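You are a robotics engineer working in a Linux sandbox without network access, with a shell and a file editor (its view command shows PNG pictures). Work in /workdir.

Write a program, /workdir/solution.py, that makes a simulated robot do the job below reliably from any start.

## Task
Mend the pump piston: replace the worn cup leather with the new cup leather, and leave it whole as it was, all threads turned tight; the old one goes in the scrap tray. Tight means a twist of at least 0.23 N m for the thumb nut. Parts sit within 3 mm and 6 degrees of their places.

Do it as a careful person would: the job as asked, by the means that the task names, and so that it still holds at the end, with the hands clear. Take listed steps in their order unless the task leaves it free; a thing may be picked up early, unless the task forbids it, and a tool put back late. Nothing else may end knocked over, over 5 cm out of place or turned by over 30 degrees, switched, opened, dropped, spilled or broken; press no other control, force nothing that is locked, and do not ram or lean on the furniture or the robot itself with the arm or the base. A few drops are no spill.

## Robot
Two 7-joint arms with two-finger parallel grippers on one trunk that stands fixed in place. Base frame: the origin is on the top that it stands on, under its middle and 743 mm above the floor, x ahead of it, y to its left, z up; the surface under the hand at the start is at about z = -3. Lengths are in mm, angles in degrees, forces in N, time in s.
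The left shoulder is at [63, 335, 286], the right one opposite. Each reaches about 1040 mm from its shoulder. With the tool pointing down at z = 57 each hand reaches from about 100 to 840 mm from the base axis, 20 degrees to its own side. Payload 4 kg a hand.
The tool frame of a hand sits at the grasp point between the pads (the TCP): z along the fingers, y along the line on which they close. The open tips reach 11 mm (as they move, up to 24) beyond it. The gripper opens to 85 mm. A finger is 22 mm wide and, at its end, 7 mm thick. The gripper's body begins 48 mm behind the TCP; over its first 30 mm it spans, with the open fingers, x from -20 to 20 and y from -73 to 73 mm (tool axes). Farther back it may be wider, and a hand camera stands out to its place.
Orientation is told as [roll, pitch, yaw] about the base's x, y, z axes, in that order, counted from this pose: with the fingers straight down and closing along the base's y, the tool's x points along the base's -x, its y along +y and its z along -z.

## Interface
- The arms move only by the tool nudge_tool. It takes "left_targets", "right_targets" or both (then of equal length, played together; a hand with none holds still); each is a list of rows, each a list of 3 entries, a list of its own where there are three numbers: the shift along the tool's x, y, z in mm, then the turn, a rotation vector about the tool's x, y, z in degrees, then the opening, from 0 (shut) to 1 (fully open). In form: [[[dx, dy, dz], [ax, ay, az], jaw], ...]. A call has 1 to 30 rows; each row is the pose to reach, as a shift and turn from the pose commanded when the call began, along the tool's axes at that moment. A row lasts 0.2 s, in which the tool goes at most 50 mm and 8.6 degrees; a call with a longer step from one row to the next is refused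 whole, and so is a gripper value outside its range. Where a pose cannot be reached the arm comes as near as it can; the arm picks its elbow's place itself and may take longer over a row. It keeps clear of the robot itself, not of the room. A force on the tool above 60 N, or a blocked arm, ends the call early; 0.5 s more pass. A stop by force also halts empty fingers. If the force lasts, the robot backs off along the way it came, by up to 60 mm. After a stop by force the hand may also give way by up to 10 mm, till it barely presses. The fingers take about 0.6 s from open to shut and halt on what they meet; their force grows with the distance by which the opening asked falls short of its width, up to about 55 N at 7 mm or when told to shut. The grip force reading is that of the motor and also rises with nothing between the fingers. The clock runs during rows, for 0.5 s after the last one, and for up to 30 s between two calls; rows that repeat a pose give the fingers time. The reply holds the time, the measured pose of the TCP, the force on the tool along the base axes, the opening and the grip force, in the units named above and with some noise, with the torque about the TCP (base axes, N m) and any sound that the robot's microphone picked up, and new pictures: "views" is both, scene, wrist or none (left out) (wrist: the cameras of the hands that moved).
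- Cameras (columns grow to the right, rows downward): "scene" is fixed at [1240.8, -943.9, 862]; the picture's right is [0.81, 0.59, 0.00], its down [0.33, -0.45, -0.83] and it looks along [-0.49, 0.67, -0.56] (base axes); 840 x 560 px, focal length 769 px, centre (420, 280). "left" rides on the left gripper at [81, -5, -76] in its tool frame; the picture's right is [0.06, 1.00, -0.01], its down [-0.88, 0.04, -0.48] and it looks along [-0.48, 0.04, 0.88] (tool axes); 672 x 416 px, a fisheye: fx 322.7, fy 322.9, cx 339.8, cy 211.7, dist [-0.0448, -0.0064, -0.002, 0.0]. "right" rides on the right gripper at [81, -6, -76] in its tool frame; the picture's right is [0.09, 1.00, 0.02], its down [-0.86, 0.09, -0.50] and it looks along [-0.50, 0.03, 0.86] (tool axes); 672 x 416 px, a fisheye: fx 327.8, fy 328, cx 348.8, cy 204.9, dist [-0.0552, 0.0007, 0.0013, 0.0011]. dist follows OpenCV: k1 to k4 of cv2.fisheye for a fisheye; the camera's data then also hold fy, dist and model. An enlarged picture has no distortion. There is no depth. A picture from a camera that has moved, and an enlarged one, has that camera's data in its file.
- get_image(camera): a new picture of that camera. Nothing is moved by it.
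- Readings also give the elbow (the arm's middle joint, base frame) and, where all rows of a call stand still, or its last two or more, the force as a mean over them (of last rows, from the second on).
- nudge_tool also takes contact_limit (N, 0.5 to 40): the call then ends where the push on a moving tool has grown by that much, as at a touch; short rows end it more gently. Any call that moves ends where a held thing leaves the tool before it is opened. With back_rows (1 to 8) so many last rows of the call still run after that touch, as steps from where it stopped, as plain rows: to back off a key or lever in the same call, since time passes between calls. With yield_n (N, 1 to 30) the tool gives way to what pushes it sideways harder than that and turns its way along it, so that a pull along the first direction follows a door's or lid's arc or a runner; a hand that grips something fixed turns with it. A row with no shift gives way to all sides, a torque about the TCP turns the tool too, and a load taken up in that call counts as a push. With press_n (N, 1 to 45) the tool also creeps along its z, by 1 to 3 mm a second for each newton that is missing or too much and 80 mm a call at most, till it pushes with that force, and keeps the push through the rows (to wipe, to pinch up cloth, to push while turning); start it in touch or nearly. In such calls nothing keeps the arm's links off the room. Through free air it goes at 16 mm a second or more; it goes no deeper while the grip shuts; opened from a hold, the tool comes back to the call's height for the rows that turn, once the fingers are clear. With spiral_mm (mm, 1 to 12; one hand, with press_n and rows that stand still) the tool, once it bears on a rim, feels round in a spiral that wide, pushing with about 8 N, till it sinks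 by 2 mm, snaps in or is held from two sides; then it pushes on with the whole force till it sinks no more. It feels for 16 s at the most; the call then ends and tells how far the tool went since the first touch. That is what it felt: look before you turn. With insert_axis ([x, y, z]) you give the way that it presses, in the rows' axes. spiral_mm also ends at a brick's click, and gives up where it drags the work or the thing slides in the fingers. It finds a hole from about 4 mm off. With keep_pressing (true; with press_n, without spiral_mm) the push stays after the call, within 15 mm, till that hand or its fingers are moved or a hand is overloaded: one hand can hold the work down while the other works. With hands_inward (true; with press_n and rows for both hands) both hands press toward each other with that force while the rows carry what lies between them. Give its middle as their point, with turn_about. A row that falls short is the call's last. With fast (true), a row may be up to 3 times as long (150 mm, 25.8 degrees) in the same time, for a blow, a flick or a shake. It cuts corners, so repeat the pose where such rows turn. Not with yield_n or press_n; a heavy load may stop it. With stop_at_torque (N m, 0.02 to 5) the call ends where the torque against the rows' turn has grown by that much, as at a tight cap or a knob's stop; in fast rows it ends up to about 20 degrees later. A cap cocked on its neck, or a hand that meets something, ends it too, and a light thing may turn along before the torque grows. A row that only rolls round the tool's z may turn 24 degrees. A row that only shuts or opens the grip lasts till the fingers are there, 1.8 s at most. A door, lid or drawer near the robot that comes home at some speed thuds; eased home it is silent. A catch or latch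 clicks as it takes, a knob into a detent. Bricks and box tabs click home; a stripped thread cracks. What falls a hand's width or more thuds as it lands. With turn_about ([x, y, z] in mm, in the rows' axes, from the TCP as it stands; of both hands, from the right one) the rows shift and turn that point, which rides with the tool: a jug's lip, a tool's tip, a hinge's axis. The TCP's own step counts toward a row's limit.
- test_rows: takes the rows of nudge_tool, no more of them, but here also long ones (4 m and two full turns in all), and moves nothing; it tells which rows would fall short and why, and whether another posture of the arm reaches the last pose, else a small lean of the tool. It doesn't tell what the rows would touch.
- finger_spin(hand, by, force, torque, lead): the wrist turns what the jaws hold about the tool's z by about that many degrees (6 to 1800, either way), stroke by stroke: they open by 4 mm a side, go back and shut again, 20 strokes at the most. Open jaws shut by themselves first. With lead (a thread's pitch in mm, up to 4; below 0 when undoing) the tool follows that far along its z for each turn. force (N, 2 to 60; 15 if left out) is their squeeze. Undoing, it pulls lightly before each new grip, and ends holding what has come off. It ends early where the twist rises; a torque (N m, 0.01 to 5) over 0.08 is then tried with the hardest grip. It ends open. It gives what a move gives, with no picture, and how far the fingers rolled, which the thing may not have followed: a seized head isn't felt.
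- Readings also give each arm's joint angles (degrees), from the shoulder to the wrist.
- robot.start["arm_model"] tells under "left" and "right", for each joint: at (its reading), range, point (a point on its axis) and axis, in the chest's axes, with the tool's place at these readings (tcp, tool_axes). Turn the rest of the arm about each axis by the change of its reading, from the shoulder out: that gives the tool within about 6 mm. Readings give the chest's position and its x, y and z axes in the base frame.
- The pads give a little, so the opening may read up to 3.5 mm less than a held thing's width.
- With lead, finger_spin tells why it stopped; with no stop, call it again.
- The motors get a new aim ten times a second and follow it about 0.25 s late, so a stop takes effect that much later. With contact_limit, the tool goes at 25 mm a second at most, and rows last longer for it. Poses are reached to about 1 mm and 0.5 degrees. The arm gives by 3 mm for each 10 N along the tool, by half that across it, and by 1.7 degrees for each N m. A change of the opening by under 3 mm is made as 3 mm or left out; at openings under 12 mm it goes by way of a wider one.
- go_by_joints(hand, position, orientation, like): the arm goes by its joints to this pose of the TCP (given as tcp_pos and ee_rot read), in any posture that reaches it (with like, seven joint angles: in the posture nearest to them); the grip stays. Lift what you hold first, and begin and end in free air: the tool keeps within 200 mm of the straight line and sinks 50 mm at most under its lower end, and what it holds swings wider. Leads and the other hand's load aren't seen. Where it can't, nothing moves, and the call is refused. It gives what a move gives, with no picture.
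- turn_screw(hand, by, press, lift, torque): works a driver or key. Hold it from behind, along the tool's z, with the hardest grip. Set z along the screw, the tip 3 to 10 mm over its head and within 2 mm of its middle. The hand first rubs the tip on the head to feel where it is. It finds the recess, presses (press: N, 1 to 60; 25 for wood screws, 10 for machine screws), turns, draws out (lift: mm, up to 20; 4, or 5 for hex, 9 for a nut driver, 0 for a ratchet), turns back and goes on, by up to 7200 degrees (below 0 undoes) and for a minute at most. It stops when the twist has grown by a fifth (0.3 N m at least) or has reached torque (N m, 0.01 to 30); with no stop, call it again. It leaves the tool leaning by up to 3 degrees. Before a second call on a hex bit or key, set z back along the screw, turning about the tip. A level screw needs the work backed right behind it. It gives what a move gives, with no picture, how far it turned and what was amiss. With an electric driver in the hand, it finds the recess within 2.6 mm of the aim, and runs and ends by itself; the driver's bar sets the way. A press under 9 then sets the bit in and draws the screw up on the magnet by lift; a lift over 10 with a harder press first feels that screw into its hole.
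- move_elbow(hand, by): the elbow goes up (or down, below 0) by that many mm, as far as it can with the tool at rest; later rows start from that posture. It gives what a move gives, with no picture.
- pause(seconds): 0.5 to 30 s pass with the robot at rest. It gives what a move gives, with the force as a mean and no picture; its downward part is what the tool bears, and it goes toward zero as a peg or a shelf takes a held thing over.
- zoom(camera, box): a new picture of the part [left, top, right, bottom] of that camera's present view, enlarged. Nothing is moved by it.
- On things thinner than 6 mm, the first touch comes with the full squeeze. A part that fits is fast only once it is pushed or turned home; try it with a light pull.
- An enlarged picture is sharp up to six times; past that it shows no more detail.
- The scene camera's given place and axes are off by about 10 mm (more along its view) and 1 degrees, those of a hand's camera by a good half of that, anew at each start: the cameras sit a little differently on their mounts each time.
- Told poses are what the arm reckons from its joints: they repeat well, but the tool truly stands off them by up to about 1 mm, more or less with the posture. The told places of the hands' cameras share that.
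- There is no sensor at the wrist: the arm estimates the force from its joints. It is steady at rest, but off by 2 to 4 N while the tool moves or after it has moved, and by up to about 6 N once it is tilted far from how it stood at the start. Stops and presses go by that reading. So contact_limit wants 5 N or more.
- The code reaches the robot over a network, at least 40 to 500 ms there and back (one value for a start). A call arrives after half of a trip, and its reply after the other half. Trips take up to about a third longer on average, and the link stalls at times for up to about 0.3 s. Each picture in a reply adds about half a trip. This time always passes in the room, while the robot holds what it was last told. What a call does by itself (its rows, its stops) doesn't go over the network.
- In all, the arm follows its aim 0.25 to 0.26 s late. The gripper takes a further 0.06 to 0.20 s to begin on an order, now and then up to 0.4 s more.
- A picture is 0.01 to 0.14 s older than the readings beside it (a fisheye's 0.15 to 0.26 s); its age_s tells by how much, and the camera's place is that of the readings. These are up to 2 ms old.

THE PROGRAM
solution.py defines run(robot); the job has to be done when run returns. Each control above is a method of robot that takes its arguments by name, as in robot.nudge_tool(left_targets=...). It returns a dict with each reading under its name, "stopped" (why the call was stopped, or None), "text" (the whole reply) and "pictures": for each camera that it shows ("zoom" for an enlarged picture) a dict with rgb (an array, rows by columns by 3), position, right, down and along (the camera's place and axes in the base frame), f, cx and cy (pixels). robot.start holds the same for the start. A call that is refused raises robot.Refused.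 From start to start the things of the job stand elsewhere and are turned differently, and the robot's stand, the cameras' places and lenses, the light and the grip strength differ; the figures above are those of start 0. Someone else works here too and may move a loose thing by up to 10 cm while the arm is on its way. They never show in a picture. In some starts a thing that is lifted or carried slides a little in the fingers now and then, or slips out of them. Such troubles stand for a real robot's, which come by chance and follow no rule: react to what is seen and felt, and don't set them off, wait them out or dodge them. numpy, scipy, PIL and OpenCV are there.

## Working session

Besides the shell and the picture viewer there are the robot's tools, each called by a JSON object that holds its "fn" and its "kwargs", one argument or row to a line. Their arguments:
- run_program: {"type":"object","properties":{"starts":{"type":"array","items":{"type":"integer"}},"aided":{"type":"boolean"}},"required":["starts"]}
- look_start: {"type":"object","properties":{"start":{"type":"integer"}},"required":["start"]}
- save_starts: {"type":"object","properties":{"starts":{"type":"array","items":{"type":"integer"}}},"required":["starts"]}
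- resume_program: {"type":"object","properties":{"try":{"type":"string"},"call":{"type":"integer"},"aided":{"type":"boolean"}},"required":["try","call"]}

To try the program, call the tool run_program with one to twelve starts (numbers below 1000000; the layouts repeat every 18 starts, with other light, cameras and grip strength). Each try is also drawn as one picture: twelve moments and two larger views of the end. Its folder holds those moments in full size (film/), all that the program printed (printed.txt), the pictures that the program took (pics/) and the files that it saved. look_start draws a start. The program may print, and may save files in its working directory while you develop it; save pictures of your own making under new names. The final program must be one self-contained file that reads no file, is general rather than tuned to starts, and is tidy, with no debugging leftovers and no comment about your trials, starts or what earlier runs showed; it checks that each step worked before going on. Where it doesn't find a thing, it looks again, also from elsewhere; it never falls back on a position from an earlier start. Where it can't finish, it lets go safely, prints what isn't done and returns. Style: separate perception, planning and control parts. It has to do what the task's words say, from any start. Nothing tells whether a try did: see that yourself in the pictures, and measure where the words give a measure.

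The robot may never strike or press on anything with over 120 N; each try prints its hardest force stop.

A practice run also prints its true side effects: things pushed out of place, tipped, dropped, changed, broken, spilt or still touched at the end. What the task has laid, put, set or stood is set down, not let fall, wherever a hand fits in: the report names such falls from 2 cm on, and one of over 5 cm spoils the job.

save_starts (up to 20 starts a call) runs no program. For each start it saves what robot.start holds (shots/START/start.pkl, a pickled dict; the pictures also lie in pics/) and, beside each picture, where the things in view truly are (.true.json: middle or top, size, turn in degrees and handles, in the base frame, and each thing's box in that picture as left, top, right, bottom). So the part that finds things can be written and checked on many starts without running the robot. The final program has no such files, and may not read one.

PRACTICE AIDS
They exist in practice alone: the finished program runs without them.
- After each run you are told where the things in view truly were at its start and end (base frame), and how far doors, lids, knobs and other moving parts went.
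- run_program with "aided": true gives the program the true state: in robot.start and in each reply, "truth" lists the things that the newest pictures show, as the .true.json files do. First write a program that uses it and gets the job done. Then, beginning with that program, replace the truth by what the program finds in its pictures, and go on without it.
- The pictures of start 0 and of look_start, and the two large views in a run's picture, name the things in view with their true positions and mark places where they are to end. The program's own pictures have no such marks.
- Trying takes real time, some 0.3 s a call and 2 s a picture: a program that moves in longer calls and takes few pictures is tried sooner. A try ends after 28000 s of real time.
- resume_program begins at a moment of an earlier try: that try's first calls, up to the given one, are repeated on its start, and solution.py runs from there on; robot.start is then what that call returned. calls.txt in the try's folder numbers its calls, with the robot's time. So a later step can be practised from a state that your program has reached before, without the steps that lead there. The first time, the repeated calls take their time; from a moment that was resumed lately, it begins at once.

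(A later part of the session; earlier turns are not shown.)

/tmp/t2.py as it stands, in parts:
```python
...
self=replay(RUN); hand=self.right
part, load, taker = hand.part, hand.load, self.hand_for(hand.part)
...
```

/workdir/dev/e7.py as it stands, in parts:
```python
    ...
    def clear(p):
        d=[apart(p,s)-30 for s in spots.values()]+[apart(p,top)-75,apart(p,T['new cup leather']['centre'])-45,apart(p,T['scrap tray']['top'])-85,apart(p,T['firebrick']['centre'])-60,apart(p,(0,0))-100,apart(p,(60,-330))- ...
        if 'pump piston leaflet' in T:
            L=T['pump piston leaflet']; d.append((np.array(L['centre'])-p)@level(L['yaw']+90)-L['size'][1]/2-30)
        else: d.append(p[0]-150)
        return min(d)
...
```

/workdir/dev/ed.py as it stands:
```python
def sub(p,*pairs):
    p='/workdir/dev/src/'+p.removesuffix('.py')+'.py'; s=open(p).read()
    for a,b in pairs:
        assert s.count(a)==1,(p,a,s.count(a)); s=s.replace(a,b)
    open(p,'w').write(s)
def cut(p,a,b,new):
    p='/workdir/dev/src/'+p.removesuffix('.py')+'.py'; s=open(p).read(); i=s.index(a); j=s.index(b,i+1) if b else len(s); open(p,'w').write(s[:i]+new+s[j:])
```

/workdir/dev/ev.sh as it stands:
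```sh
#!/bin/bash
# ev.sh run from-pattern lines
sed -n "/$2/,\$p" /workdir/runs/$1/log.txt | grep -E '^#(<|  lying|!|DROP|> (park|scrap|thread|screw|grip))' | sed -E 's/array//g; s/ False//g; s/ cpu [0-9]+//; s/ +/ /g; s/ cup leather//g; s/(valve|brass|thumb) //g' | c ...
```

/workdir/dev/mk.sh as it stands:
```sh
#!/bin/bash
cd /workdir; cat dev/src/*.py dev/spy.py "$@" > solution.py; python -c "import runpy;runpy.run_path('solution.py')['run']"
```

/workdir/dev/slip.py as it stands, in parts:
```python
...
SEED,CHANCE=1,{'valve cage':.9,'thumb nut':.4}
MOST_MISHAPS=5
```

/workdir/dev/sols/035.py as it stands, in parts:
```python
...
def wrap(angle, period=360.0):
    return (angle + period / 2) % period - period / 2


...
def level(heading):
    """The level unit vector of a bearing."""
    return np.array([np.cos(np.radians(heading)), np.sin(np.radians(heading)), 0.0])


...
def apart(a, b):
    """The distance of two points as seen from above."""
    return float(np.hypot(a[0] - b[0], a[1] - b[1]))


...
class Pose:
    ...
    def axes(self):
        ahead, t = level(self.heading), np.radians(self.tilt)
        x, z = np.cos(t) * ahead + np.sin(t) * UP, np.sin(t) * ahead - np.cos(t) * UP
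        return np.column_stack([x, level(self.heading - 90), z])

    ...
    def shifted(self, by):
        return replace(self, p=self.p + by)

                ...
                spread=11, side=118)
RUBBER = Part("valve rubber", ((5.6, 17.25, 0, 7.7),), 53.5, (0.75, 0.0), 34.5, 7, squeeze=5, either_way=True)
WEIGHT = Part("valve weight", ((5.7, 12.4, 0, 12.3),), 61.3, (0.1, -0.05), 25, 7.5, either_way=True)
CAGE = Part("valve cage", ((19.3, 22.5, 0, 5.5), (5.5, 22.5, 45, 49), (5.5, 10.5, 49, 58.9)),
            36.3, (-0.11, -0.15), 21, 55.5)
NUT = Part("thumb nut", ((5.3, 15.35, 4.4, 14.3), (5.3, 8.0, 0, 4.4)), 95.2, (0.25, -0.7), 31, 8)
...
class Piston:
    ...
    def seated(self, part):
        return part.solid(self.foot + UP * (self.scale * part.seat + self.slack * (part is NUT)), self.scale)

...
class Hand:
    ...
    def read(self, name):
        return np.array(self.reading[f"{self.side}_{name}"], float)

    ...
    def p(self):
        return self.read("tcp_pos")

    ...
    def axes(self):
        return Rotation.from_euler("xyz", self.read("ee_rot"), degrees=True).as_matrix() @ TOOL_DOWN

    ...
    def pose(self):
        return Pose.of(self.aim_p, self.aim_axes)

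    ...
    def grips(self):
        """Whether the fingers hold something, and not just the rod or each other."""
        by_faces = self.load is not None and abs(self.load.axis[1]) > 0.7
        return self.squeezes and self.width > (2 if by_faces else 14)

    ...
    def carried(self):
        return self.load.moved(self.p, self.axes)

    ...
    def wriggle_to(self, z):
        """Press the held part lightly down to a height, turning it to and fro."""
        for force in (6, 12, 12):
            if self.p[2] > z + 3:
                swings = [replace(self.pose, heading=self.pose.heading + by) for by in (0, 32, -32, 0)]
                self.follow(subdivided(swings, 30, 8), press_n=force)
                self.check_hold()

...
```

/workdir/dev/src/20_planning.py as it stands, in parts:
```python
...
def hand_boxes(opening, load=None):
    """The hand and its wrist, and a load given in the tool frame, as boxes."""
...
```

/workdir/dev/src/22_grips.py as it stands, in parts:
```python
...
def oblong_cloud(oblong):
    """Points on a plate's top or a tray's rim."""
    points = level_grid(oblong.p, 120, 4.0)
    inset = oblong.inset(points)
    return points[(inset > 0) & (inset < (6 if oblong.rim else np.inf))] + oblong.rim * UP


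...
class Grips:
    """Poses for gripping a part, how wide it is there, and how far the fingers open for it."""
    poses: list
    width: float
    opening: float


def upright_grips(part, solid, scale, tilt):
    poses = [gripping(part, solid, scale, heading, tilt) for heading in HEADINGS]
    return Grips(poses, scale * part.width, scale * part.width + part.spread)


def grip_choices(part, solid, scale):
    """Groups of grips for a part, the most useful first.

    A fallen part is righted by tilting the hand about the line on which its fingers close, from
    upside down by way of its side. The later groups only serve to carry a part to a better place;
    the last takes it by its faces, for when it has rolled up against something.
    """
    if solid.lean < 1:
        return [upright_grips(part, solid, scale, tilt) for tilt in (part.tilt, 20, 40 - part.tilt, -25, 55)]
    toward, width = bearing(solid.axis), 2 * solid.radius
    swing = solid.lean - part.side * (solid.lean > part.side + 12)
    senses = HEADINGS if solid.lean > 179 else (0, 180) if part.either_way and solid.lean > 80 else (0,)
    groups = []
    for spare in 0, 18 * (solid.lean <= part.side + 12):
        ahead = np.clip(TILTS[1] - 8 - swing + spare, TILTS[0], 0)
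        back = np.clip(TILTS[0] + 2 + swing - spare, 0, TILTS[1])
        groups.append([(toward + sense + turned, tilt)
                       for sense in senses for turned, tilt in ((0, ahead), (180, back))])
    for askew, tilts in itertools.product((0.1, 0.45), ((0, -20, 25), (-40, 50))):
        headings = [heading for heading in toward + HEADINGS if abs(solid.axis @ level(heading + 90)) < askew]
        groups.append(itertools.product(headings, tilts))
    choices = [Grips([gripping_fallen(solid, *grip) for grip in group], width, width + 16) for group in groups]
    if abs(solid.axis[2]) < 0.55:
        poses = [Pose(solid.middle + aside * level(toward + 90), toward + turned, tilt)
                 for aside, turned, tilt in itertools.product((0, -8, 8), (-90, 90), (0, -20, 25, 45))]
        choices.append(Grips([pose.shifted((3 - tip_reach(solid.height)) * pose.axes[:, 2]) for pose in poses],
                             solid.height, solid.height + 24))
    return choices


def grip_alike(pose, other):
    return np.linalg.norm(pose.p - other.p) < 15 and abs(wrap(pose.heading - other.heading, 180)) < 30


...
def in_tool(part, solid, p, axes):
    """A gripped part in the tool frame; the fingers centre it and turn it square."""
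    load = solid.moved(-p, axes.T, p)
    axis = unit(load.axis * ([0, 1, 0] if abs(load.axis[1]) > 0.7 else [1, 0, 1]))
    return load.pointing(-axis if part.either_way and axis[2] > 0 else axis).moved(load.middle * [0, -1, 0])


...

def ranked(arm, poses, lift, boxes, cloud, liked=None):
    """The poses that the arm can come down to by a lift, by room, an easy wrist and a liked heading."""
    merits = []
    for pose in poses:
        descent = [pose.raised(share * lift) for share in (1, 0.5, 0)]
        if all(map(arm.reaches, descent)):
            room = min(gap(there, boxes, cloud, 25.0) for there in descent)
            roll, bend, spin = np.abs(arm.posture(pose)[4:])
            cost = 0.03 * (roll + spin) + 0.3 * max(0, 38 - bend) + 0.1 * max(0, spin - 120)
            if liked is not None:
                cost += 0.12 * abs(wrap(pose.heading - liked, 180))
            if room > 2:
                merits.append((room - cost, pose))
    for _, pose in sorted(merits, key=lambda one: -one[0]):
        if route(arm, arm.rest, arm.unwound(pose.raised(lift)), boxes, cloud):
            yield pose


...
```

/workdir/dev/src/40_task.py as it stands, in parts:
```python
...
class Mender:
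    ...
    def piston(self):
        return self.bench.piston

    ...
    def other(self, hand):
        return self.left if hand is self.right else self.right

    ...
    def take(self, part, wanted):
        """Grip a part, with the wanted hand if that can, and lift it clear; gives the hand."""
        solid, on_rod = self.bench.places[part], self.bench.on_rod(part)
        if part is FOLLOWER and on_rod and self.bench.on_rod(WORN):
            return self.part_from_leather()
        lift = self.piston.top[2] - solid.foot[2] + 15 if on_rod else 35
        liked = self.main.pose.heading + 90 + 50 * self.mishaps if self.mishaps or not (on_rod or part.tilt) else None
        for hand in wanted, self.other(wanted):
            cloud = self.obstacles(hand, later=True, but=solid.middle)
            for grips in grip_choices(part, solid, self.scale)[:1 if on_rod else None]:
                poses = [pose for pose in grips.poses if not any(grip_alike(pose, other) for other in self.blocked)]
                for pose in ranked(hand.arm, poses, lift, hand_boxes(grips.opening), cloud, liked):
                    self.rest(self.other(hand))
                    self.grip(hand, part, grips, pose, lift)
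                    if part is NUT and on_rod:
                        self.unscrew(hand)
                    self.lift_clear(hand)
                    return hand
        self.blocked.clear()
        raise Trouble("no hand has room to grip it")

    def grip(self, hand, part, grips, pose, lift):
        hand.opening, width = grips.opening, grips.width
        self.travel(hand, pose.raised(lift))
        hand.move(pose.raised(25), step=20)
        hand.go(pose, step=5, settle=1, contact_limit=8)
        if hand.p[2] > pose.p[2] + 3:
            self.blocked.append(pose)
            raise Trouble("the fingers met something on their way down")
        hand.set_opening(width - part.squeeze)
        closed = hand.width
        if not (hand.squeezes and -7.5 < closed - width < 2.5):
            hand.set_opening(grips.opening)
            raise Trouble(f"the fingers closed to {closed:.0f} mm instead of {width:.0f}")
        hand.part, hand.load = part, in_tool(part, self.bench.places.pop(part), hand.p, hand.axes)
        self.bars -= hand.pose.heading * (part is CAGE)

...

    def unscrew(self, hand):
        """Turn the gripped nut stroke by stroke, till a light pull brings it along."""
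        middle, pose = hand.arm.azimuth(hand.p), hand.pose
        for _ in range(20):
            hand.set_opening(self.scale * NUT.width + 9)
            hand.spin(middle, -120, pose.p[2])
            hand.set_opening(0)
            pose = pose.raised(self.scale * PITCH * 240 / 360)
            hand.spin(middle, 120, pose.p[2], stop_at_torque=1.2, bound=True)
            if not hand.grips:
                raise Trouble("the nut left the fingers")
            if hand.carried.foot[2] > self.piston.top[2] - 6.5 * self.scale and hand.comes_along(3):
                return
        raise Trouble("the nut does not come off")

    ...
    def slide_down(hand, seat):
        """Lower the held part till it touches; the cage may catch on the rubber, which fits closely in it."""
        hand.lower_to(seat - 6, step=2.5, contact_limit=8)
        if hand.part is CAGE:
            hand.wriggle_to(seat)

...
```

```bash
cd /workdir && python - <<'E'
exec(open('dev/ed.py').read())
sub('12_parts',('53.5, (0.75, 0.0),','53.5, (0.8, -0.27),'),('61.3, (0.1, -0.05),','61.3, (0.15, -0.12),'))
sub('30_control',('(6, 12, 12)','(6, 12, 20)'),('(0, 32, -32, 0)','(0, 24, -24, 0)'))
sub('22_grips',
('(inset > 0) & (inset < (6','(inset > -2) & (inset < (6'),
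('''    width: float
    opening: float

''','''    width: float
    opening: float

    def off_middle(self):
        """The grips moved to one edge of the pads, for a part that stands against something."""
        return replace(self, poses=[pose.shifted(by * level(pose.heading)) for pose in self.poses for by in (-7, 7)])

'''),
('''        return [upright_grips(part, solid, scale, tilt) for tilt in (part.tilt, 20, 40 - part.tilt, -25, 55)]
''','''        choices = [upright_grips(part, solid, scale, tilt) for tilt in (part.tilt, 20, 40 - part.tilt, -25, 55)]
        return choices + [upright_grips(part, solid, scale, 0).off_middle()]
'''),
('''width, width + 16) for group in groups]
''','''width, width + 16) for group in groups]
    choices.append(choices[2].off_middle())
'''),
('''    return np.linalg.norm(pose.p - other.p) < 15 and abs(wrap(pose.heading - other.heading, 180)) < 30
''','''    """Whether two grips put the fingertips in about the same places."""
    tips = [grip.p + 18 * grip.axes[:, 2] for grip in (pose, other)]
    return apart(*tips) < 5.5 and abs(wrap(pose.heading - other.heading, 180)) < 25
'''),
('def ranked(arm, poses, lift, boxes, cloud, liked=None):','def ranked(arm, poses, lift, boxes, cloud, liked=None, least_room=2.0):'),
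('if room > 2:','if room > least_room:'))
sub('40_task',
('''        for hand in wanted, self.other(wanted):
''','''        for room, hand in itertools.product((6, 2) if self.blocked else (2,), (wanted, self.other(wanted))):
'''),
('hand_boxes(grips.opening), cloud, liked):\n                    self.rest','hand_boxes(grips.opening), cloud, liked, room):\n                    self.rest'),
('''                    if part is NUT and on_rod:
                        self.unscrew(hand)
''','''                    if on_rod:
                        self.loosen(hand)
'''),
('''        hand.part, hand.load = part, in_tool(''','''        self.blocked.clear()
        hand.part, hand.load = part, in_tool('''),
('''    def unscrew(self, hand):
''','''    def loosen(self, hand):
        """Free a part on the rod; a cage that has caught on the rubber has to go down past it first."""
        over_seat = hand.carried.foot[2] - self.piston.seated(hand.part).foot[2]
        if hand.part is NUT:
            self.unscrew(hand)
        elif hand.part is CAGE and hand.carried.lean < 10 and 4 < over_seat < 30:
            self.slide_down(hand, hand.p[2] - over_seat)

    def unscrew(self, hand):
'''))
E
dev/mk.sh dev/log.py dev/slip.py; awk 'length>120' dev/src/*.py; for s in 44 48; do echo == $s; W=130 dev/ev.sh 035_start$s 'bring' 400 | tail -28; done
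```

```text
== 44
#< look_at weight ev 0.37 guess [552.4 4.4] [556.5 -23.1 5.6] err [162.5 64.9 -3.4] yaw 1.0 tilt 2/75
#< look_at weight ev 0.30 guess [356.5 -57.2] [379.2 -85.3 6.1] err [-14.8 2.7 -2.9] yaw 1.0 tilt 2/88
#! weight: no hand has room to grip it
#< look_at weight ev 0.47 guess [915. -22.5] [914.2 -18.1 10.1] err [520.2 69.9 1.1] yaw 1.0 tilt 2/86
#< look_at weight ev 0.00 guess [1006.5 368.8] None None
#< look_at weight ev 0.00 guess [994.5 422.8] None None
#< look_at weight ev 0.45 guess [388.5 -51.2] [391.1 -75.3 1.9] err [-2.9 12.7 -7.1] yaw 1.0 tilt 2/16
#< look_at weight ev 0.00 guess [928.5 -39.2] None None
#< look_at weight ev 0.46 guess [523.5 -30.2] [513.7 -24.9 8.2] err [119.7 63.1 -0.8] yaw 1.0 tilt 2/71
#< look_at weight ev 0.15 guess [565.5 -57.2] [578.6 -58.8 61.5] err [184.6 29.2 52.5] yaw 1.0 tilt 2/0
#< look_at weight ev 0.27 guess [ 341.1 -105. ] [356.8 -85.7 7.7] err [-37.2 2.3 -1.3] yaw 1.0 tilt 2/66
#< look_at weight ev 0.14 guess [ 494.7 -232.6] [ 472.6 -260.4 5.2] err [ 78.6 -172.4 -3.8] yaw 1.0 tilt 2/40
#< look_at weight ev 0.41 guess [515.7 -87.9] [517.8 -85.4 3.7] err [123.8 2.6 -5.3] yaw 1.0 tilt 2/60
#< look_at weight ev 0.48 guess [618.1 -86.5] [625. -84.2 3.6] err [231. 3.8 -5.4] yaw 1.0 tilt 2/84
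#< look_at weight ev 0.12 guess [ 342.1 -124.6] [ 349.6 -104.9 6.6] err [-44.4 -16.9 -2.4] yaw 1.0 tilt 2/65
#< look_at weight ev 0.51 guess [616.5 -27.8] [618.6 -24.2 13.7] err [224.6 63.8 4.7] yaw 1.0 tilt 2/76
#< look_at weight ev 0.29 guess [ 371.3 -113.3] [ 390.9 -102.1 4.6] err [ -3.1 -14.1 -4.4] yaw 1.0 tilt 2/69
#< look_at weight ev 0.26 guess [354.8 -72.6] [367.8 -81.5 5. ] err [-26.2 6.5 -4. ] yaw 1.0 tilt 2/90
#< look_at weight ev 0.16 guess [ 286.9 -133.7] [ 258.4 -133.6 6.1] err [-135.6 -45.6 -2.9] yaw 1.0 tilt 2/72
#< look_at weight ev 0.57 guess [794.7 -56. ] [809.6 -69.5 9.2] err [415.6 18.5 0.2] yaw 1.0 tilt 2/87
#< look_at weight ev 0.52 guess [779.6 27.3] [799.7 31.3 5.4] err [405.7 119.3 -3.6] yaw 1.0 tilt 2/89
#< look_at weight ev 0.31 guess [333. -72.3] [358.5 -84. 3.3] err [-35.5 4. -5.7] yaw 1.0 tilt 2/65
#< look_at weight ev 0.53 guess [765.9 17. ] [791.2 30.1 -0.7] err [397.2 118.1 -9.7] yaw 1.0 tilt 2/89
#< look_at weight ev 0.50 guess [371.5 -44.8] [391.7 -68.3 3.1] err [-2.3 19.7 -5.9] yaw 1.0 tilt 2/88
#< look_at weight ev 0.40 guess [552.4 4.4] [554.2 -23.9 6.9] err [160.2 64.1 -2.1] yaw 1.0 tilt 2/75
#> grip weight call 568
#! weight: the fingers closed to 3 mm instead of 13
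#! Stopped: the tries with the weight failed. Not done: take off the weight; take off the rubber; take off the follower; lay the w
== 48
#< look_at weight ev 0.00 guess [959.7 -8.7] None None
#< look_at weight ev 0.00 guess [974. 55.8] None None
#< look_at weight ev 0.42 guess [535.1 -66.6] [536.5 -65. 12.4] err [ -9.5 190. -1.6] yaw 4.0 tilt 0/38
#< look_at weight ev 0.16 guess [579.9 50.5] [556.7 47.5 15.7] err [ 10.7 302.5 1.7] yaw 4.0 tilt 0/72
#! weight: the weight is not to be seen
#< seen_on_rod weight
#< look_at weight ev 0.00 guess [1012.3 391.1] None None
#< look_at weight ev 0.00 guess [1000.3 445.1] None None
#< look_at weight ev 0.35 guess [ 523.3 -223.9] [ 546.4 -241.9 6.3] err [ 0.4 13.1 -7.7] yaw 4.0 tilt 0/0
#< look_at weight ev 0.00 guess [952.3 -7.9] None None
#< look_at weight ev 0.00 guess [547.3 445.1] None None
#< look_at weight ev 0.12 guess [583.3 -34.9] [595.3 -36.7 69.9] err [ 49.3 218.3 55.9] yaw 4.0 tilt 0/0
#< look_at weight ev 0.21 guess [ 513.9 -308.5] [ 500.7 -284.5 14.5] err [-45.3 -29.5 0.5] yaw 4.0 tilt 0/72
#< look_at weight ev 0.13 guess [ 502.5 -248.9] [ 529.4 -257.5 14.9] err [-16.6 -2.5 0.9] yaw 4.0 tilt 0/85
#< look_at weight ev 0.00 guess [ 525. -295.2] [ 540. -272.3 7.1] err [ -6. -17.3 -6.9] yaw 4.0 tilt 0/0
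#< look_at weight ev 0.00 guess [957.8 -25.2] None None
#< look_at weight ev 0.48 guess [632.3 -3.1] [632.5 5.3 26. ] err [ 86.5 260.3 12. ] yaw 4.0 tilt 0/81
#< look_at weight ev 0.20 guess [ 550.8 -313. ] [ 562.1 -296.4 14.7] err [ 16.1 -41.4 0.7] yaw 4.0 tilt 0/69
#< look_at weight ev 0.33 guess [529.4 -8.3] [532.4 -11.4 12.4] err [-13.6 243.6 -1.6] yaw 4.0 tilt 0/35
#< look_at weight ev 0.24 guess [ 526. -280.2] [ 550.4 -255.7 8.5] err [ 4.4 -0.7 -5.5] yaw 4.0 tilt 0/28
#< look_at weight ev 0.64 guess [ 374.7 -342.9] [ 373.4 -317.9 15.7] err [-172.6 -62.9 1.7] yaw 4.0 tilt 0/69
#< look_at weight ev 0.22 guess [ 497.6 -274.9] [ 525.5 -249.3 15. ] err [-20.5 5.7 1. ] yaw 4.0 tilt 0/84
#< look_at weight ev 0.12 guess [ 532.5 -128.8] [ 542.8 -136. 14.1] err [ -3.2 119. 0.1] yaw 4.0 tilt 0/84
#< look_at weight ev 0.00 guess [975.8 55.8] None None
#< look_at weight ev 0.45 guess [532.8 -67.8] [542.1 -70.2 21.3] err [ -3.9 184.8 7.3] yaw 4.0 tilt 0/73
#< look_at weight ev 0.17 guess [578.2 52.1] [588.7 35.3 14.8] err [ 42.7 290.3 0.8] yaw 4.0 tilt 0/65
#! weight: no hand has room to grip it
#! Stopped: the tries with the weight failed. Not done: take off the weight; take off the rubber; take off the follower; lay the w
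```

```bash
cd /workdir && sed -i "s/^SEED,CHANCE=.*/SEED,CHANCE=1,{'valve cage':.9,'thumb nut':.4}/; s/^MOST_MISHAPS=5/MOST_MISHAPS=7/" dev/slip.py && dev/mk.sh dev/log.py dev/slip.py && cp solution.py dev/sols/038.py; df -h /workdir | tail -1
```

```text
/dev/vda        252G  6.1G   76G   8% /
```

{"fn": "run_program", "kwargs": {
  "starts": [44,46,48,50,52,53,54,55],
  "aided": true
}}

```text
start 44: the program ran to its end; ended at 3130 s after 1021 calls; force stops 0; side effects: none; picture: runs/038_start44/film.png
truly, at the start (base frame, mm): new cup leather middle [652.0, -162.0, 1.0], turned -54.0 degrees; brass follower middle [566.0, -57.0, 36.0], turned 1.0 degrees; valve rubber middle [566.0, -57.0, 52.0], turned 1.0 degrees; valve weight middle [566.0, -57.0, 62.0], turned 1.0 degrees; valve cage middle [566.0, -57.0, 60.0], turned 1.0 degrees; thumb nut middle [566.0, -57.0, 98.0], turned 148.0 degrees; worn cup leather middle [566.0, -57.0, 28.0], turned 1.0 degrees; scrap tray top [845.0, -15.0, -4.0], turned 9.0 degrees; pump piston leaflet middle [457.0, 180.0, 121.0], turned 11.0 degrees; firebrick middle [399.0, -280.0, 3.0], turned 23.0 degrees
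truly, at the end (base frame, mm): new cup leather middle [566.0, -57.0, 28.0], turned -16.0 degrees; brass follower middle [566.0, -57.0, 36.0], turned -26.0 degrees; valve rubber middle [566.0, -57.0, 52.0], turned 122.0 degrees; valve weight middle [566.0, -57.0, 62.0], turned -79.0 degrees; valve cage middle [566.0, -58.0, 60.0], turned -88.0 degrees; thumb nut middle [1034.0, -296.0, 8.0], turned 158.0 degrees; worn cup leather middle [848.0, -12.0, 5.0], turned -61.0 degrees; scrap tray top [845.0, -15.0, -4.0], turned 9.0 degrees; pump piston leaflet middle [457.0, 180.0, 121.0], turned 11.0 degrees; firebrick middle [399.0, -280.0, 3.0], turned 23.0 degrees
cage: cage! | rubber: rubber! | new : new ! | follower: follower! | cage: cage! | nut: nut! | nut: nut is not to be seen | nut: fingers closed to 0 mm instead of 32 | nut: fingers closed to 0 mm instead of 32 | nut: no hand has room to grip it | nut: nut is not to be seen | nut: fingers closed to 44 mm instead of 32 | Stopped: tries with nut failed. Not done: screw thum

start 46: the program ran to its end; ended at 4764 s after 1273 calls; force stops 0; side effects: piston worn on the floor; piston worn was dropped, not set down; picture: runs/038_start46/film.png
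truly, at the start (base frame, mm): new cup leather middle [576.0, 2.0, -1.0], turned -103.0 degrees; brass follower middle [535.0, -97.0, 32.0], turned 5.0 degrees; valve rubber middle [535.0, -97.0, 47.0], turned 5.0 degrees; valve weight middle [535.0, -97.0, 57.0], turned 5.0 degrees; valve cage middle [535.0, -97.0, 55.0], turned 5.0 degrees; thumb nut middle [535.0, -97.0, 90.0], turned 5.0 degrees; worn cup leather middle [535.0, -97.0, 25.0], turned 5.0 degrees; scrap tray top [831.0, -63.0, -5.0], turned -4.0 degrees; pump piston leaflet middle [495.0, 258.0, 122.0], turned 22.0 degrees; firebrick middle [314.0, -316.0, 2.0], turned 4.0 degrees
truly, at the end (base frame, mm): new cup leather middle [576.0, 2.0, -1.0], turned -103.0 degrees; brass follower middle [353.0, 8.0, 2.0], turned 11.0 degrees; valve rubber middle [664.0, -49.0, -6.0], turned 5.0 degrees; valve weight middle [473.0, 13.0, -3.0], turned 14.0 degrees; valve cage middle [337.0, -96.0, 19.0], turned 134.0 degrees; thumb nut middle [556.0, -209.0, -2.0], turned -164.0 degrees; worn cup leather middle [1047.0, 505.0, -723.0], turned -179.0 degrees; scrap tray top [831.0, -63.0, -5.0], turned -4.0 degrees; pump piston leaflet middle [495.0, 258.0, 122.0], turned 22.0 degrees; tallow crock middle [748.0, 376.0, 22.0], turned 24.0 degrees; firebrick middle [314.0, -316.0, 2.0], turned 4.0 degrees
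cage: cage! | weight: weight! | follower: follower! | worn : worn ! | worn : no hand has room to grip it | worn : no hand has room to grip it | worn : no hand has room to grip it | worn : no hand has room to grip it | worn : no hand has room to grip it | worn : no hand has room to grip it | Stopped: tries with worn  failed. Not done: lay the

start 48: the program ran to its end; ended at 872 s after 211 calls; force stops 0; side effects: none; picture: runs/038_start48/film.png
truly, at the start (base frame, mm): new cup leather middle [633.0, -147.0, 8.0], turned -161.0 degrees; brass follower middle [583.0, -35.0, 44.0], turned 4.0 degrees; valve rubber middle [583.0, -35.0, 60.0], turned 4.0 degrees; valve weight middle [583.0, -35.0, 70.0], turned 4.0 degrees; valve cage middle [583.0, -35.0, 68.0], turned 4.0 degrees; thumb nut middle [583.0, -35.0, 107.0], turned 169.0 degrees; worn cup leather middle [583.0, -35.0, 36.0], turned 4.0 degrees; scrap tray top [896.0, 29.0, 4.0], turned -10.0 degrees; pump piston leaflet middle [391.0, 187.0, 129.0], turned 14.0 degrees; firebrick middle [386.0, -284.0, 11.0], turned -14.0 degrees
truly, at the end (base frame, mm): new cup leather middle [633.0, -147.0, 8.0], turned -161.0 degrees; brass follower middle [583.0, -35.0, 44.0], turned 4.0 degrees; valve rubber middle [583.0, -35.0, 60.0], turned 4.0 degrees; valve weight middle [583.0, -35.0, 71.0], turned 4.0 degrees; valve cage middle [583.0, -34.0, 68.0], turned 0.0 degrees; thumb nut middle [453.0, -110.0, 7.0], turned -133.0 degrees; worn cup leather middle [583.0, -35.0, 36.0], turned 4.0 degrees; scrap tray top [896.0, 29.0, 4.0], turned -10.0 degrees; pump piston leaflet middle [391.0, 187.0, 129.0], turned 14.0 degrees; firebrick middle [386.0, -284.0, 11.0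], turned -14.0 degrees
cage: cage! | cage: there is no free spot on table | cage: there is no free spot on table | cage: there is no free spot on table | cage: there is no free spot on table | cage: there is no free spot on table | cage: there is no free spot on table | Stopped: tries with cage failed. Not done: take off

start 50: the program ran to its end; ended at 1599 s after 577 calls; force stops 0; side effects: none; picture: runs/038_start50/film.png
truly, at the start (base frame, mm): new cup leather middle [551.0, 72.0, 5.0], turned -21.0 degrees; brass follower middle [492.0, -93.0, 42.0], turned 2.0 degrees; valve rubber middle [492.0, -93.0, 59.0], turned 2.0 degrees; valve weight middle [492.0, -93.0, 70.0], turned 2.0 degrees; valve cage middle [492.0, -93.0, 68.0], turned 2.0 degrees; thumb nut middle [492.0, -93.0, 111.0], turned -12.0 degrees; worn cup leather middle [492.0, -93.0, 34.0], turned 2.0 degrees; scrap tray top [657.0, -166.0, 0.0], turned 167.0 degrees; pump piston leaflet middle [488.0, 246.0, 132.0], turned 8.0 degrees; firebrick middle [327.0, -313.0, 7.0], turned -43.0 degrees; scrap tray middle [657.0, -166.0, 9.0], turned 167.0 degrees
truly, at the end (base frame, mm): new cup leather middle [492.0, -92.0, 34.0], turned 14.0 degrees; brass follower middle [492.0, -92.0, 42.0], turned -79.0 degrees; valve rubber middle [491.0, -93.0, 59.0], turned -85.0 degrees; valve weight middle [491.0, -93.0, 70.0], turned -77.0 degrees; valve cage middle [492.0, -92.0, 68.0], turned -88.0 degrees; thumb nut middle [492.0, -93.0, 108.0], turned 51.0 degrees; worn cup leather middle [657.0, -162.0, 9.0], turned 147.0 degrees; scrap tray top [657.0, -166.0, 0.0], turned 167.0 degrees; pump piston leaflet middle [488.0, 246.0, 132.0], turned 8.0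 degrees; firebrick middle [327.0, -313.0, 7.0], turned -43.0 degrees
nut: nut! | rubber: rubber! | follower: follower! | new : new ! | new : it has slid in fingers | new : new ! | The piston is mended.

start 52: the program ran to its end; ended at 3064 s after 869 calls; force stops 0; side effects: piston cage on the floor; picture: runs/038_start52/film.png
truly, at the start (base frame, mm): new cup leather middle [577.0, -303.0, 7.0], turned -97.0 degrees; brass follower middle [560.0, -149.0, 41.0], turned 0.0 degrees; valve rubber middle [560.0, -149.0, 57.0], turned 0.0 degrees; valve cage middle [560.0, -149.0, 65.0], turned 0.0 degrees; thumb nut middle [560.0, -149.0, 104.0], turned -115.0 degrees; worn cup leather middle [560.0, -149.0, 34.0], turned 0.0 degrees; scrap tray top [858.0, -140.0, 2.0], turned 19.0 degrees; pump piston leaflet middle [530.0, 70.0, 142.0], turned -12.0 degrees; firebrick middle [360.0, -346.0, 10.0], turned 34.0 degrees
truly, at the end (base frame, mm): new cup leather middle [560.0, -148.0, 34.0], turned 133.0 degrees; brass follower middle [560.0, -148.0, 41.0], turned -34.0 degrees; valve rubber middle [560.0, -149.0, 57.0], turned -58.0 degrees; valve weight middle [560.0, -149.0, 67.0], turned 120.0 degrees; valve cage middle [940.0, -479.0, -712.0], turned -99.0 degrees; thumb nut middle [415.0, -148.0, 6.0], turned -162.0 degrees; worn cup leather middle [861.0, -141.0, 11.0], turned -25.0 degrees; scrap tray top [858.0, -140.0, 2.0], turned 19.0 degrees; pump piston leaflet middle [530.0, 70.0, 142.0], turned -12.0 degrees; firebrick middle [360.0, -346.0, 10.0], turned 34.0 degrees
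cage: cage! | rubber: rubber! | follower: follower! | cage: cage! | cage: cage is not to be seen | cage: cage is not to be seen | cage: cage is not to be seen | cage: cage is not to be seen | cage: fingers closed to 0 mm instead of 21 | cage: fingers closed to 0 mm instead of 45 | Stopped: tries with cage failed. Not done: fit valve

start 53: the program ran to its end; ended at 1555 s after 596 calls; force stops 0; side effects: none; picture: runs/038_start53/film.png
truly, at the start (base frame, mm): new cup leather middle [383.0, -14.0, 7.0], turned 39.0 degrees; brass follower middle [402.0, -124.0, 44.0], turned -4.0 degrees; valve rubber middle [402.0, -124.0, 60.0], turned -4.0 degrees; valve weight middle [402.0, -124.0, 71.0], turned -4.0 degrees; valve cage middle [402.0, -124.0, 69.0], turned -4.0 degrees; thumb nut middle [402.0, -124.0, 108.0], turned -4.0 degrees; worn cup leather middle [402.0, -124.0, 36.0], turned -4.0 degrees; scrap tray top [707.0, -112.0, 3.0], turned 7.0 degrees; pump piston leaflet middle [342.0, 230.0, 122.0], turned 7.0 degrees; firebrick middle [191.0, -313.0, 10.0], turned -28.0 degrees
truly, at the end (base frame, mm): new cup leather middle [402.0, -124.0, 36.0], turned 12.0 degrees; brass follower middle [403.0, -124.0, 44.0], turned 74.0 degrees; valve rubber middle [403.0, -124.0, 60.0], turned -95.0 degrees; valve weight middle [403.0, -124.0, 71.0], turned -48.0 degrees; valve cage middle [403.0, -124.0, 69.0], turned -96.0 degrees; thumb nut middle [402.0, -124.0, 107.0], turned -165.0 degrees; worn cup leather middle [708.0, -110.0, 12.0], turned -44.0 degrees; scrap tray top [707.0, -112.0, 3.0], turned 7.0 degrees; pump piston leaflet middle [342.0, 230.0, 122.0], turned 7.0 degrees; tallow crock middle [709.0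, 295.0, 28.0], turned 45.0 degrees
nut: nut! | cage: cage! | rubber: rubber! | new : new ! | rubber: rubber! | weight: weight! | cage: cage! | nut: nut! | The piston is mended.

start 54: the program ran to its end; ended at 2538 s after 708 calls; force stops 0; side effects: piston cage on the floor; picture: runs/038_start54/film.png
truly, at the start (base frame, mm): new cup leather middle [551.0, 51.0, 5.0], turned -109.0 degrees; brass follower middle [589.0, -119.0, 39.0], turned -5.0 degrees; valve rubber middle [589.0, -119.0, 54.0], turned -5.0 degrees; valve weight middle [589.0, -119.0, 64.0], turned -5.0 degrees; valve cage middle [589.0, -119.0, 62.0], turned -5.0 degrees; thumb nut middle [589.0, -119.0, 99.0], turned -5.0 degrees; worn cup leather middle [589.0, -119.0, 32.0], turned -5.0 degrees; scrap tray top [878.0, -144.0, 0.0], turned 3.0 degrees; pump piston leaflet middle [517.0, 223.0, 139.0], turned -7.0 degrees; firebrick middle [342.0, -280.0, 8.0], turned -23.0 degrees
truly, at the end (base frame, mm): new cup leather middle [551.0, 51.0, 5.0], turned -109.0 degrees; brass follower middle [589.0, -118.0, 39.0], turned -6.0 degrees; valve rubber middle [589.0, -118.0, 54.0], turned -5.0 degrees; valve weight middle [589.0, -119.0, 64.0], turned -5.0 degrees; valve cage middle [773.0, -513.0, -721.0], turned 90.0 degrees; thumb nut middle [437.0, -174.0, 4.0], turned 75.0 degrees; worn cup leather middle [589.0, -118.0, 32.0], turned -6.0 degrees; scrap tray top [878.0, -144.0, 0.0], turned 3.0 degrees; pump piston leaflet middle [517.0, 223.0, 139.0], turned -7.0 degrees; firebrick middle [342.0, -280.0, 8.0], turned -23.0 degrees
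nut: nut! | cage: cage! | cage: cage is not to be seen | cage: cage is not to be seen | cage: no hand has room to grip it | cage: fingers met something on their way down | cage: cage is not to be seen | cage: cage is not to be seen | Stopped: tries with cage failed. Not done: take off

start 55: the program ran to its end; ended at 1877 s after 659 calls; force stops 0; side effects: none; picture: runs/038_start55/film.png
truly, at the start (base frame, mm): new cup leather middle [456.0, -209.0, 0.0], turned -123.0 degrees; brass follower middle [498.0, -113.0, 35.0], turned -6.0 degrees; valve rubber middle [498.0, -113.0, 51.0], turned -6.0 degrees; valve cage middle [498.0, -113.0, 60.0], turned -6.0 degrees; thumb nut middle [498.0, -113.0, 100.0], turned 100.0 degrees; worn cup leather middle [498.0, -113.0, 28.0], turned -6.0 degrees; scrap tray top [800.0, -106.0, -5.0], turned 3.0 degrees; pump piston leaflet middle [493.0, 215.0, 131.0], turned -17.0 degrees; firebrick middle [341.0, -296.0, 2.0], turned -49.0 degrees
truly, at the end (base frame, mm): new cup leather middle [498.0, -112.0, 28.0], turned -54.0 degrees; brass follower middle [499.0, -113.0, 35.0], turned -122.0 degrees; valve rubber middle [498.0, -113.0, 51.0], turned 15.0 degrees; valve weight middle [498.0, -113.0, 62.0], turned 92.0 degrees; valve cage middle [498.0, -113.0, 60.0], turned 83.0 degrees; thumb nut middle [498.0, -113.0, 98.0], turned 92.0 degrees; worn cup leather middle [801.0, -106.0, 4.0], turned -45.0 degrees; scrap tray top [800.0, -106.0, -5.0], turned 3.0 degrees; pump piston leaflet middle [493.0, 216.0, 131.0], turned -17.0 degrees; firebrick middle [341.0, -296.0, 2.0], turned -49.0 degrees
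cage: cage! | weight: weight! | rubber: rubber! | follower: follower! | new : new ! | rubber: rubber! | cage: cage! | nut: nut! | The piston is mended.
```

```bash
cd /workdir && for s in 44 46 52 54 48; do echo == $s; grep -B2 '#DROP' runs/038_start$s/log.txt | tail -3 | cut -c1-130; done; sed -n '/#DROP/,$p' runs/038_start48/log.txt | head -40 | cut -c1-170
```

```text
== 44
  nudge_ 1155.7 1376 r [501.5, -168.6, 81.4] [0.0, 0.1, 117.0] F [-0.2, -1.8, -1.4] T -0.06 w 30.7 88.4 j [34, 38, 21, 100, -18, 4
  nudge_ 1158.8 1380 r [553.1, -84.6, 146.8] [-0.1, -0.1, -171.5] F [0.3, -2.9, -1.5] T -0.01 w 39.7 0.0 j [28, 41, 4, 78, -3, 62,
#DROP thumb nut 30 z 120
== 46
#> scrap worn cup leather call 288 cpu 75
  nudge_ 769.6 792 r [585.8, -91.2, 161.8] [0.0, 40.2, -68.2] F [-3.2, 1.8, -2.7] T -0.16 w 57.7 0.1 j [-14, 59, -45, 67, -3, 69, 
#DROP worn cup leather 51 z 137
== 52
  nudge_ 927.7 960 r [711.6, -276.5, 97.4] [0.1, -0.1, -90.0] F [1.3, 1.1, -3.9] T -0.21 w 21.2 68.2 j [4, 58, -2, 51, 2, 71, 84] 
  nudge_ 930.8 963 r [619.8, -189.0, 165.0] [-0.2, 0.0, -147.9] F [2.1, 0.4, -1.8] T -0.19 w 30.4 0.0 j [20, 43, 12, 70, -9, 68, 2
#DROP valve cage 72 z 91
== 54
#> park valve cage call 191 cpu 54
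  nudge_ 451.4 478 r [606.9, -192.5, 154.2] [0.0, -0.1, -159.9] F [0.2, -0.8, -0.1] T 0.06 w 30.1 0.1 j [27, 43, 25, 74, -18, 66, 
#DROP valve cage 76 z 80
== 48
  nudge_ 259.3 275 r [583.8, -35.0, 114.6] [0.0, 0.0, -150.1] F [2.55, 0.9, 0.97] T 0.24 w 21.9 60.7 j [16, 53, -30, 66, 25, 67, -
  nudge_ 261.4 278 r [583.3, -34.3, 169.0] [0.0, 0.1, -150.1] F [1.5, 2.5, 0.8] T 0.05 w 31.3 0.0 j [15, 50, -32, 62, 25, 74, -14]
#DROP valve cage 1 z 92
#DROP valve cage 1 z 92
  nudge_ 262.9 279 r [583.2, -34.8, 168.6] [0.0, 0.0, -150.1] F [2.16, 2.88, 0.42] T 0.07 w 0.0 46.9 j [15, 50, -32, 62, 25, 74, -14]  
#! valve cage: the valve cage slipped out of the fingers
#> free_hands  call 121 cpu 22
  nudge_ 264.3 280 r [583.1, -34.8, 168.6] [0.0, 0.0, -150.1] F [2.18, 2.91, 0.46] T 0.07 w 30.0 0.0 j [15, 50, -32, 62, 25, 74, -14]  
#> find valve cage call 122 cpu 22
#> seen_on_rod valve cage call 122 cpu 22
  move_e 266.0 281 r [583.6, -35.7, 167.9] [0.0, 0.1, -150.1] F [0.5, 2.4, 0.3] T -0.01 w 30.0 0.1 j [24, 47, -11, 62, 8, 72, -4]  ['right hand out of reach, approached a
  nudge_ 268.1 282 r [583.2, -34.3, 159.6] [0.0, 0.1, -150.6] F [0.62, 1.77, 1.22] T 0.06 w 50.0 0.1 j [24, 47, -11, 63, 8, 70, -5]  
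#  part_in valve cage NO [1.6 1.7 6.2] clear 0.36 hue -0.04 -0.24 lean 0
  nudge_ 273.3 287 r [583.5, -34.6, 158.8] [-0.1, 0.0, -60.5] F [0.77, 1.57, 0.54] T 0.08 w 50.0 0.1 j [16, 50, -31, 62, 24, 73, 75]  
#  part_in valve cage NO [-1.1  1.8  4.1] clear 0.40 hue 0.02 -0.18 lean 0
#< seen_on_rod valve cage False False False False
  move_e 275.6 290 r [583.5, -34.5, 159.1] [0.0, 0.0, -60.5] F [1.8, 2.3, 1.2] T 0.28 w 50.0 0.0 j [25, 47, -10, 63, 8, 71, 85]  ['right hand out of reach, approached as 
  nudge_ 282.7 294 r [565.8, -113.2, 370.0] [-0.2, -0.1, 150.2] F [0.6, 0.8, 0.5] T 0.13 w 84.8 0.2 j [30, 35, 16, 47, -10, 99, -48]  
  nudge_ 286.1 296 r [552.8, -150.9, 370.4] [-0.1, -0.1, 72.4] F [1.56, 1.02, 0.94] T 0.09 w 84.8 0.0 j [35, 31, 32, 55, -16, 97, -117]  
  move_e 287.7 298 r [553.0, -150.9, 370.4] [0.0, -0.1, 72.4] F [2.1, 1.7, 1.8] T 0.16 w 84.8 0.0 j [29, 30, 19, 55, -10, 96, -121]  ['right hand out of reach, approached
  nudge_ 292.2 300 r [612.0, -111.8, 369.1] [0.1, -0.1, 162.8] F [2.37, 1.73, 0.17] T 0.22 w 84.8 0.1 j [22, 44, 2, 29, -2, 107, -38]  
  nudge_ 296.4 304 r [554.9, -1.6, 369.8] [-0.1, -0.2, -107.6] F [1.12, 0.77, 0.28] T 0.21 w 84.8 0.0 j [31, 45, -11, 28, 8, 108, 36]  
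  nudge_ 301.1 308 r [488.8, -27.4, 369.5] [0.0, -0.3, -17.5] F [1.65, 1.74, -0.03] T 0.08 w 84.8 0.1 j [20, 33, -32, 54, 18, 97, 116]  
#> look_at valve cage call 138 cpu 34
#< look_at valve cage ev 0.00 guess [1009.2  385.1] None None
#> look_at valve cage call 138 cpu 34
#< look_at valve cage ev 0.00 guess [1000.2  430.1] None None
#> look_at valve cage call 138 cpu 34
#< look_at valve cage ev 0.00 guess [949.2 -13.9] None None
#> look_at valve cage call 138 cpu 34
#< look_at valve cage ev 0.00 guess [910.2 436.1] None None
#> look_at valve cage call 138 cpu 34
#< look_at valve cage ev 0.00 guess [964.2 403.1] None None
#> look_at valve cage call 138 cpu 34
  move_e 313.0 330 r [488.6, -27.1, 369.5] [0.0, -0.2, -17.5] F [2.0, 2.4, 1.7] T 0.19 w 84.8 0.0 j [26, 32, -21, 54, 11, 96, 120]  ['right hand out of reach, approached 
  nudge_ 319.7 334 r [600.7, -24.4, 222.0] [-0.1, -0.2, -149.9] F [0.63, -0.21, 0.91] T 0.15 w 38.3 0.0 j [30, 47, 3, 50, -2, 83, 2]  
  nudge_ 324.5 338 r [593.5, -52.4, 222.1] [-0.2, 0.0, 120.1] F [1.05, 1.08, 0.83] T 0.15 w 38.3 0.1 j [38, 45, 24, 57, -17, 81, -78]  
#< look_at valve cage ev 0.77 guess [583.2 -34.9] [583.1 -34.4  84.1] err [ 0.1 -0.4  0.1] yaw 4.0 tilt 2/0
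#> grip valve cage call 143 cpu 85
  move_e 356.0 444 r [593.8, -52.5, 222.7] [0.0, -0.1, 120.2] F [1.3, 0.4, -1.0] T 0.15 w 38.3 0.0 j [31, 44, 9, 56, -6, 80, -83]  ['right hand out of reach, approached a
  nudge_ 361.7 448 r [582.5, -34.1, 205.2] [0.1, -0.2, -100.3] F [2.14, 1.0, 0.6] T -0.02 w 38.3 0.0 j [20, 46, -21, 58, 15, 78, 41]  
  nudge_ 362.9 449 r [583.0, -35.1, 155.0] [0.1, -0.2, -100.3] F [2.2, 0.7, 0.6] T 0.18 w 38.3 0.1 j [20, 48, -20, 63, 16, 71, 40]  
  nudge_ 364.7 450 r [582.8, -34.4, 129.8] [-0.1, 0.0, -99.9] F [1.7, 3.4, 0.6] T 0.32 w 38.3 0.1 j [20, 50, -20, 65, 16, 68, 40]  
```

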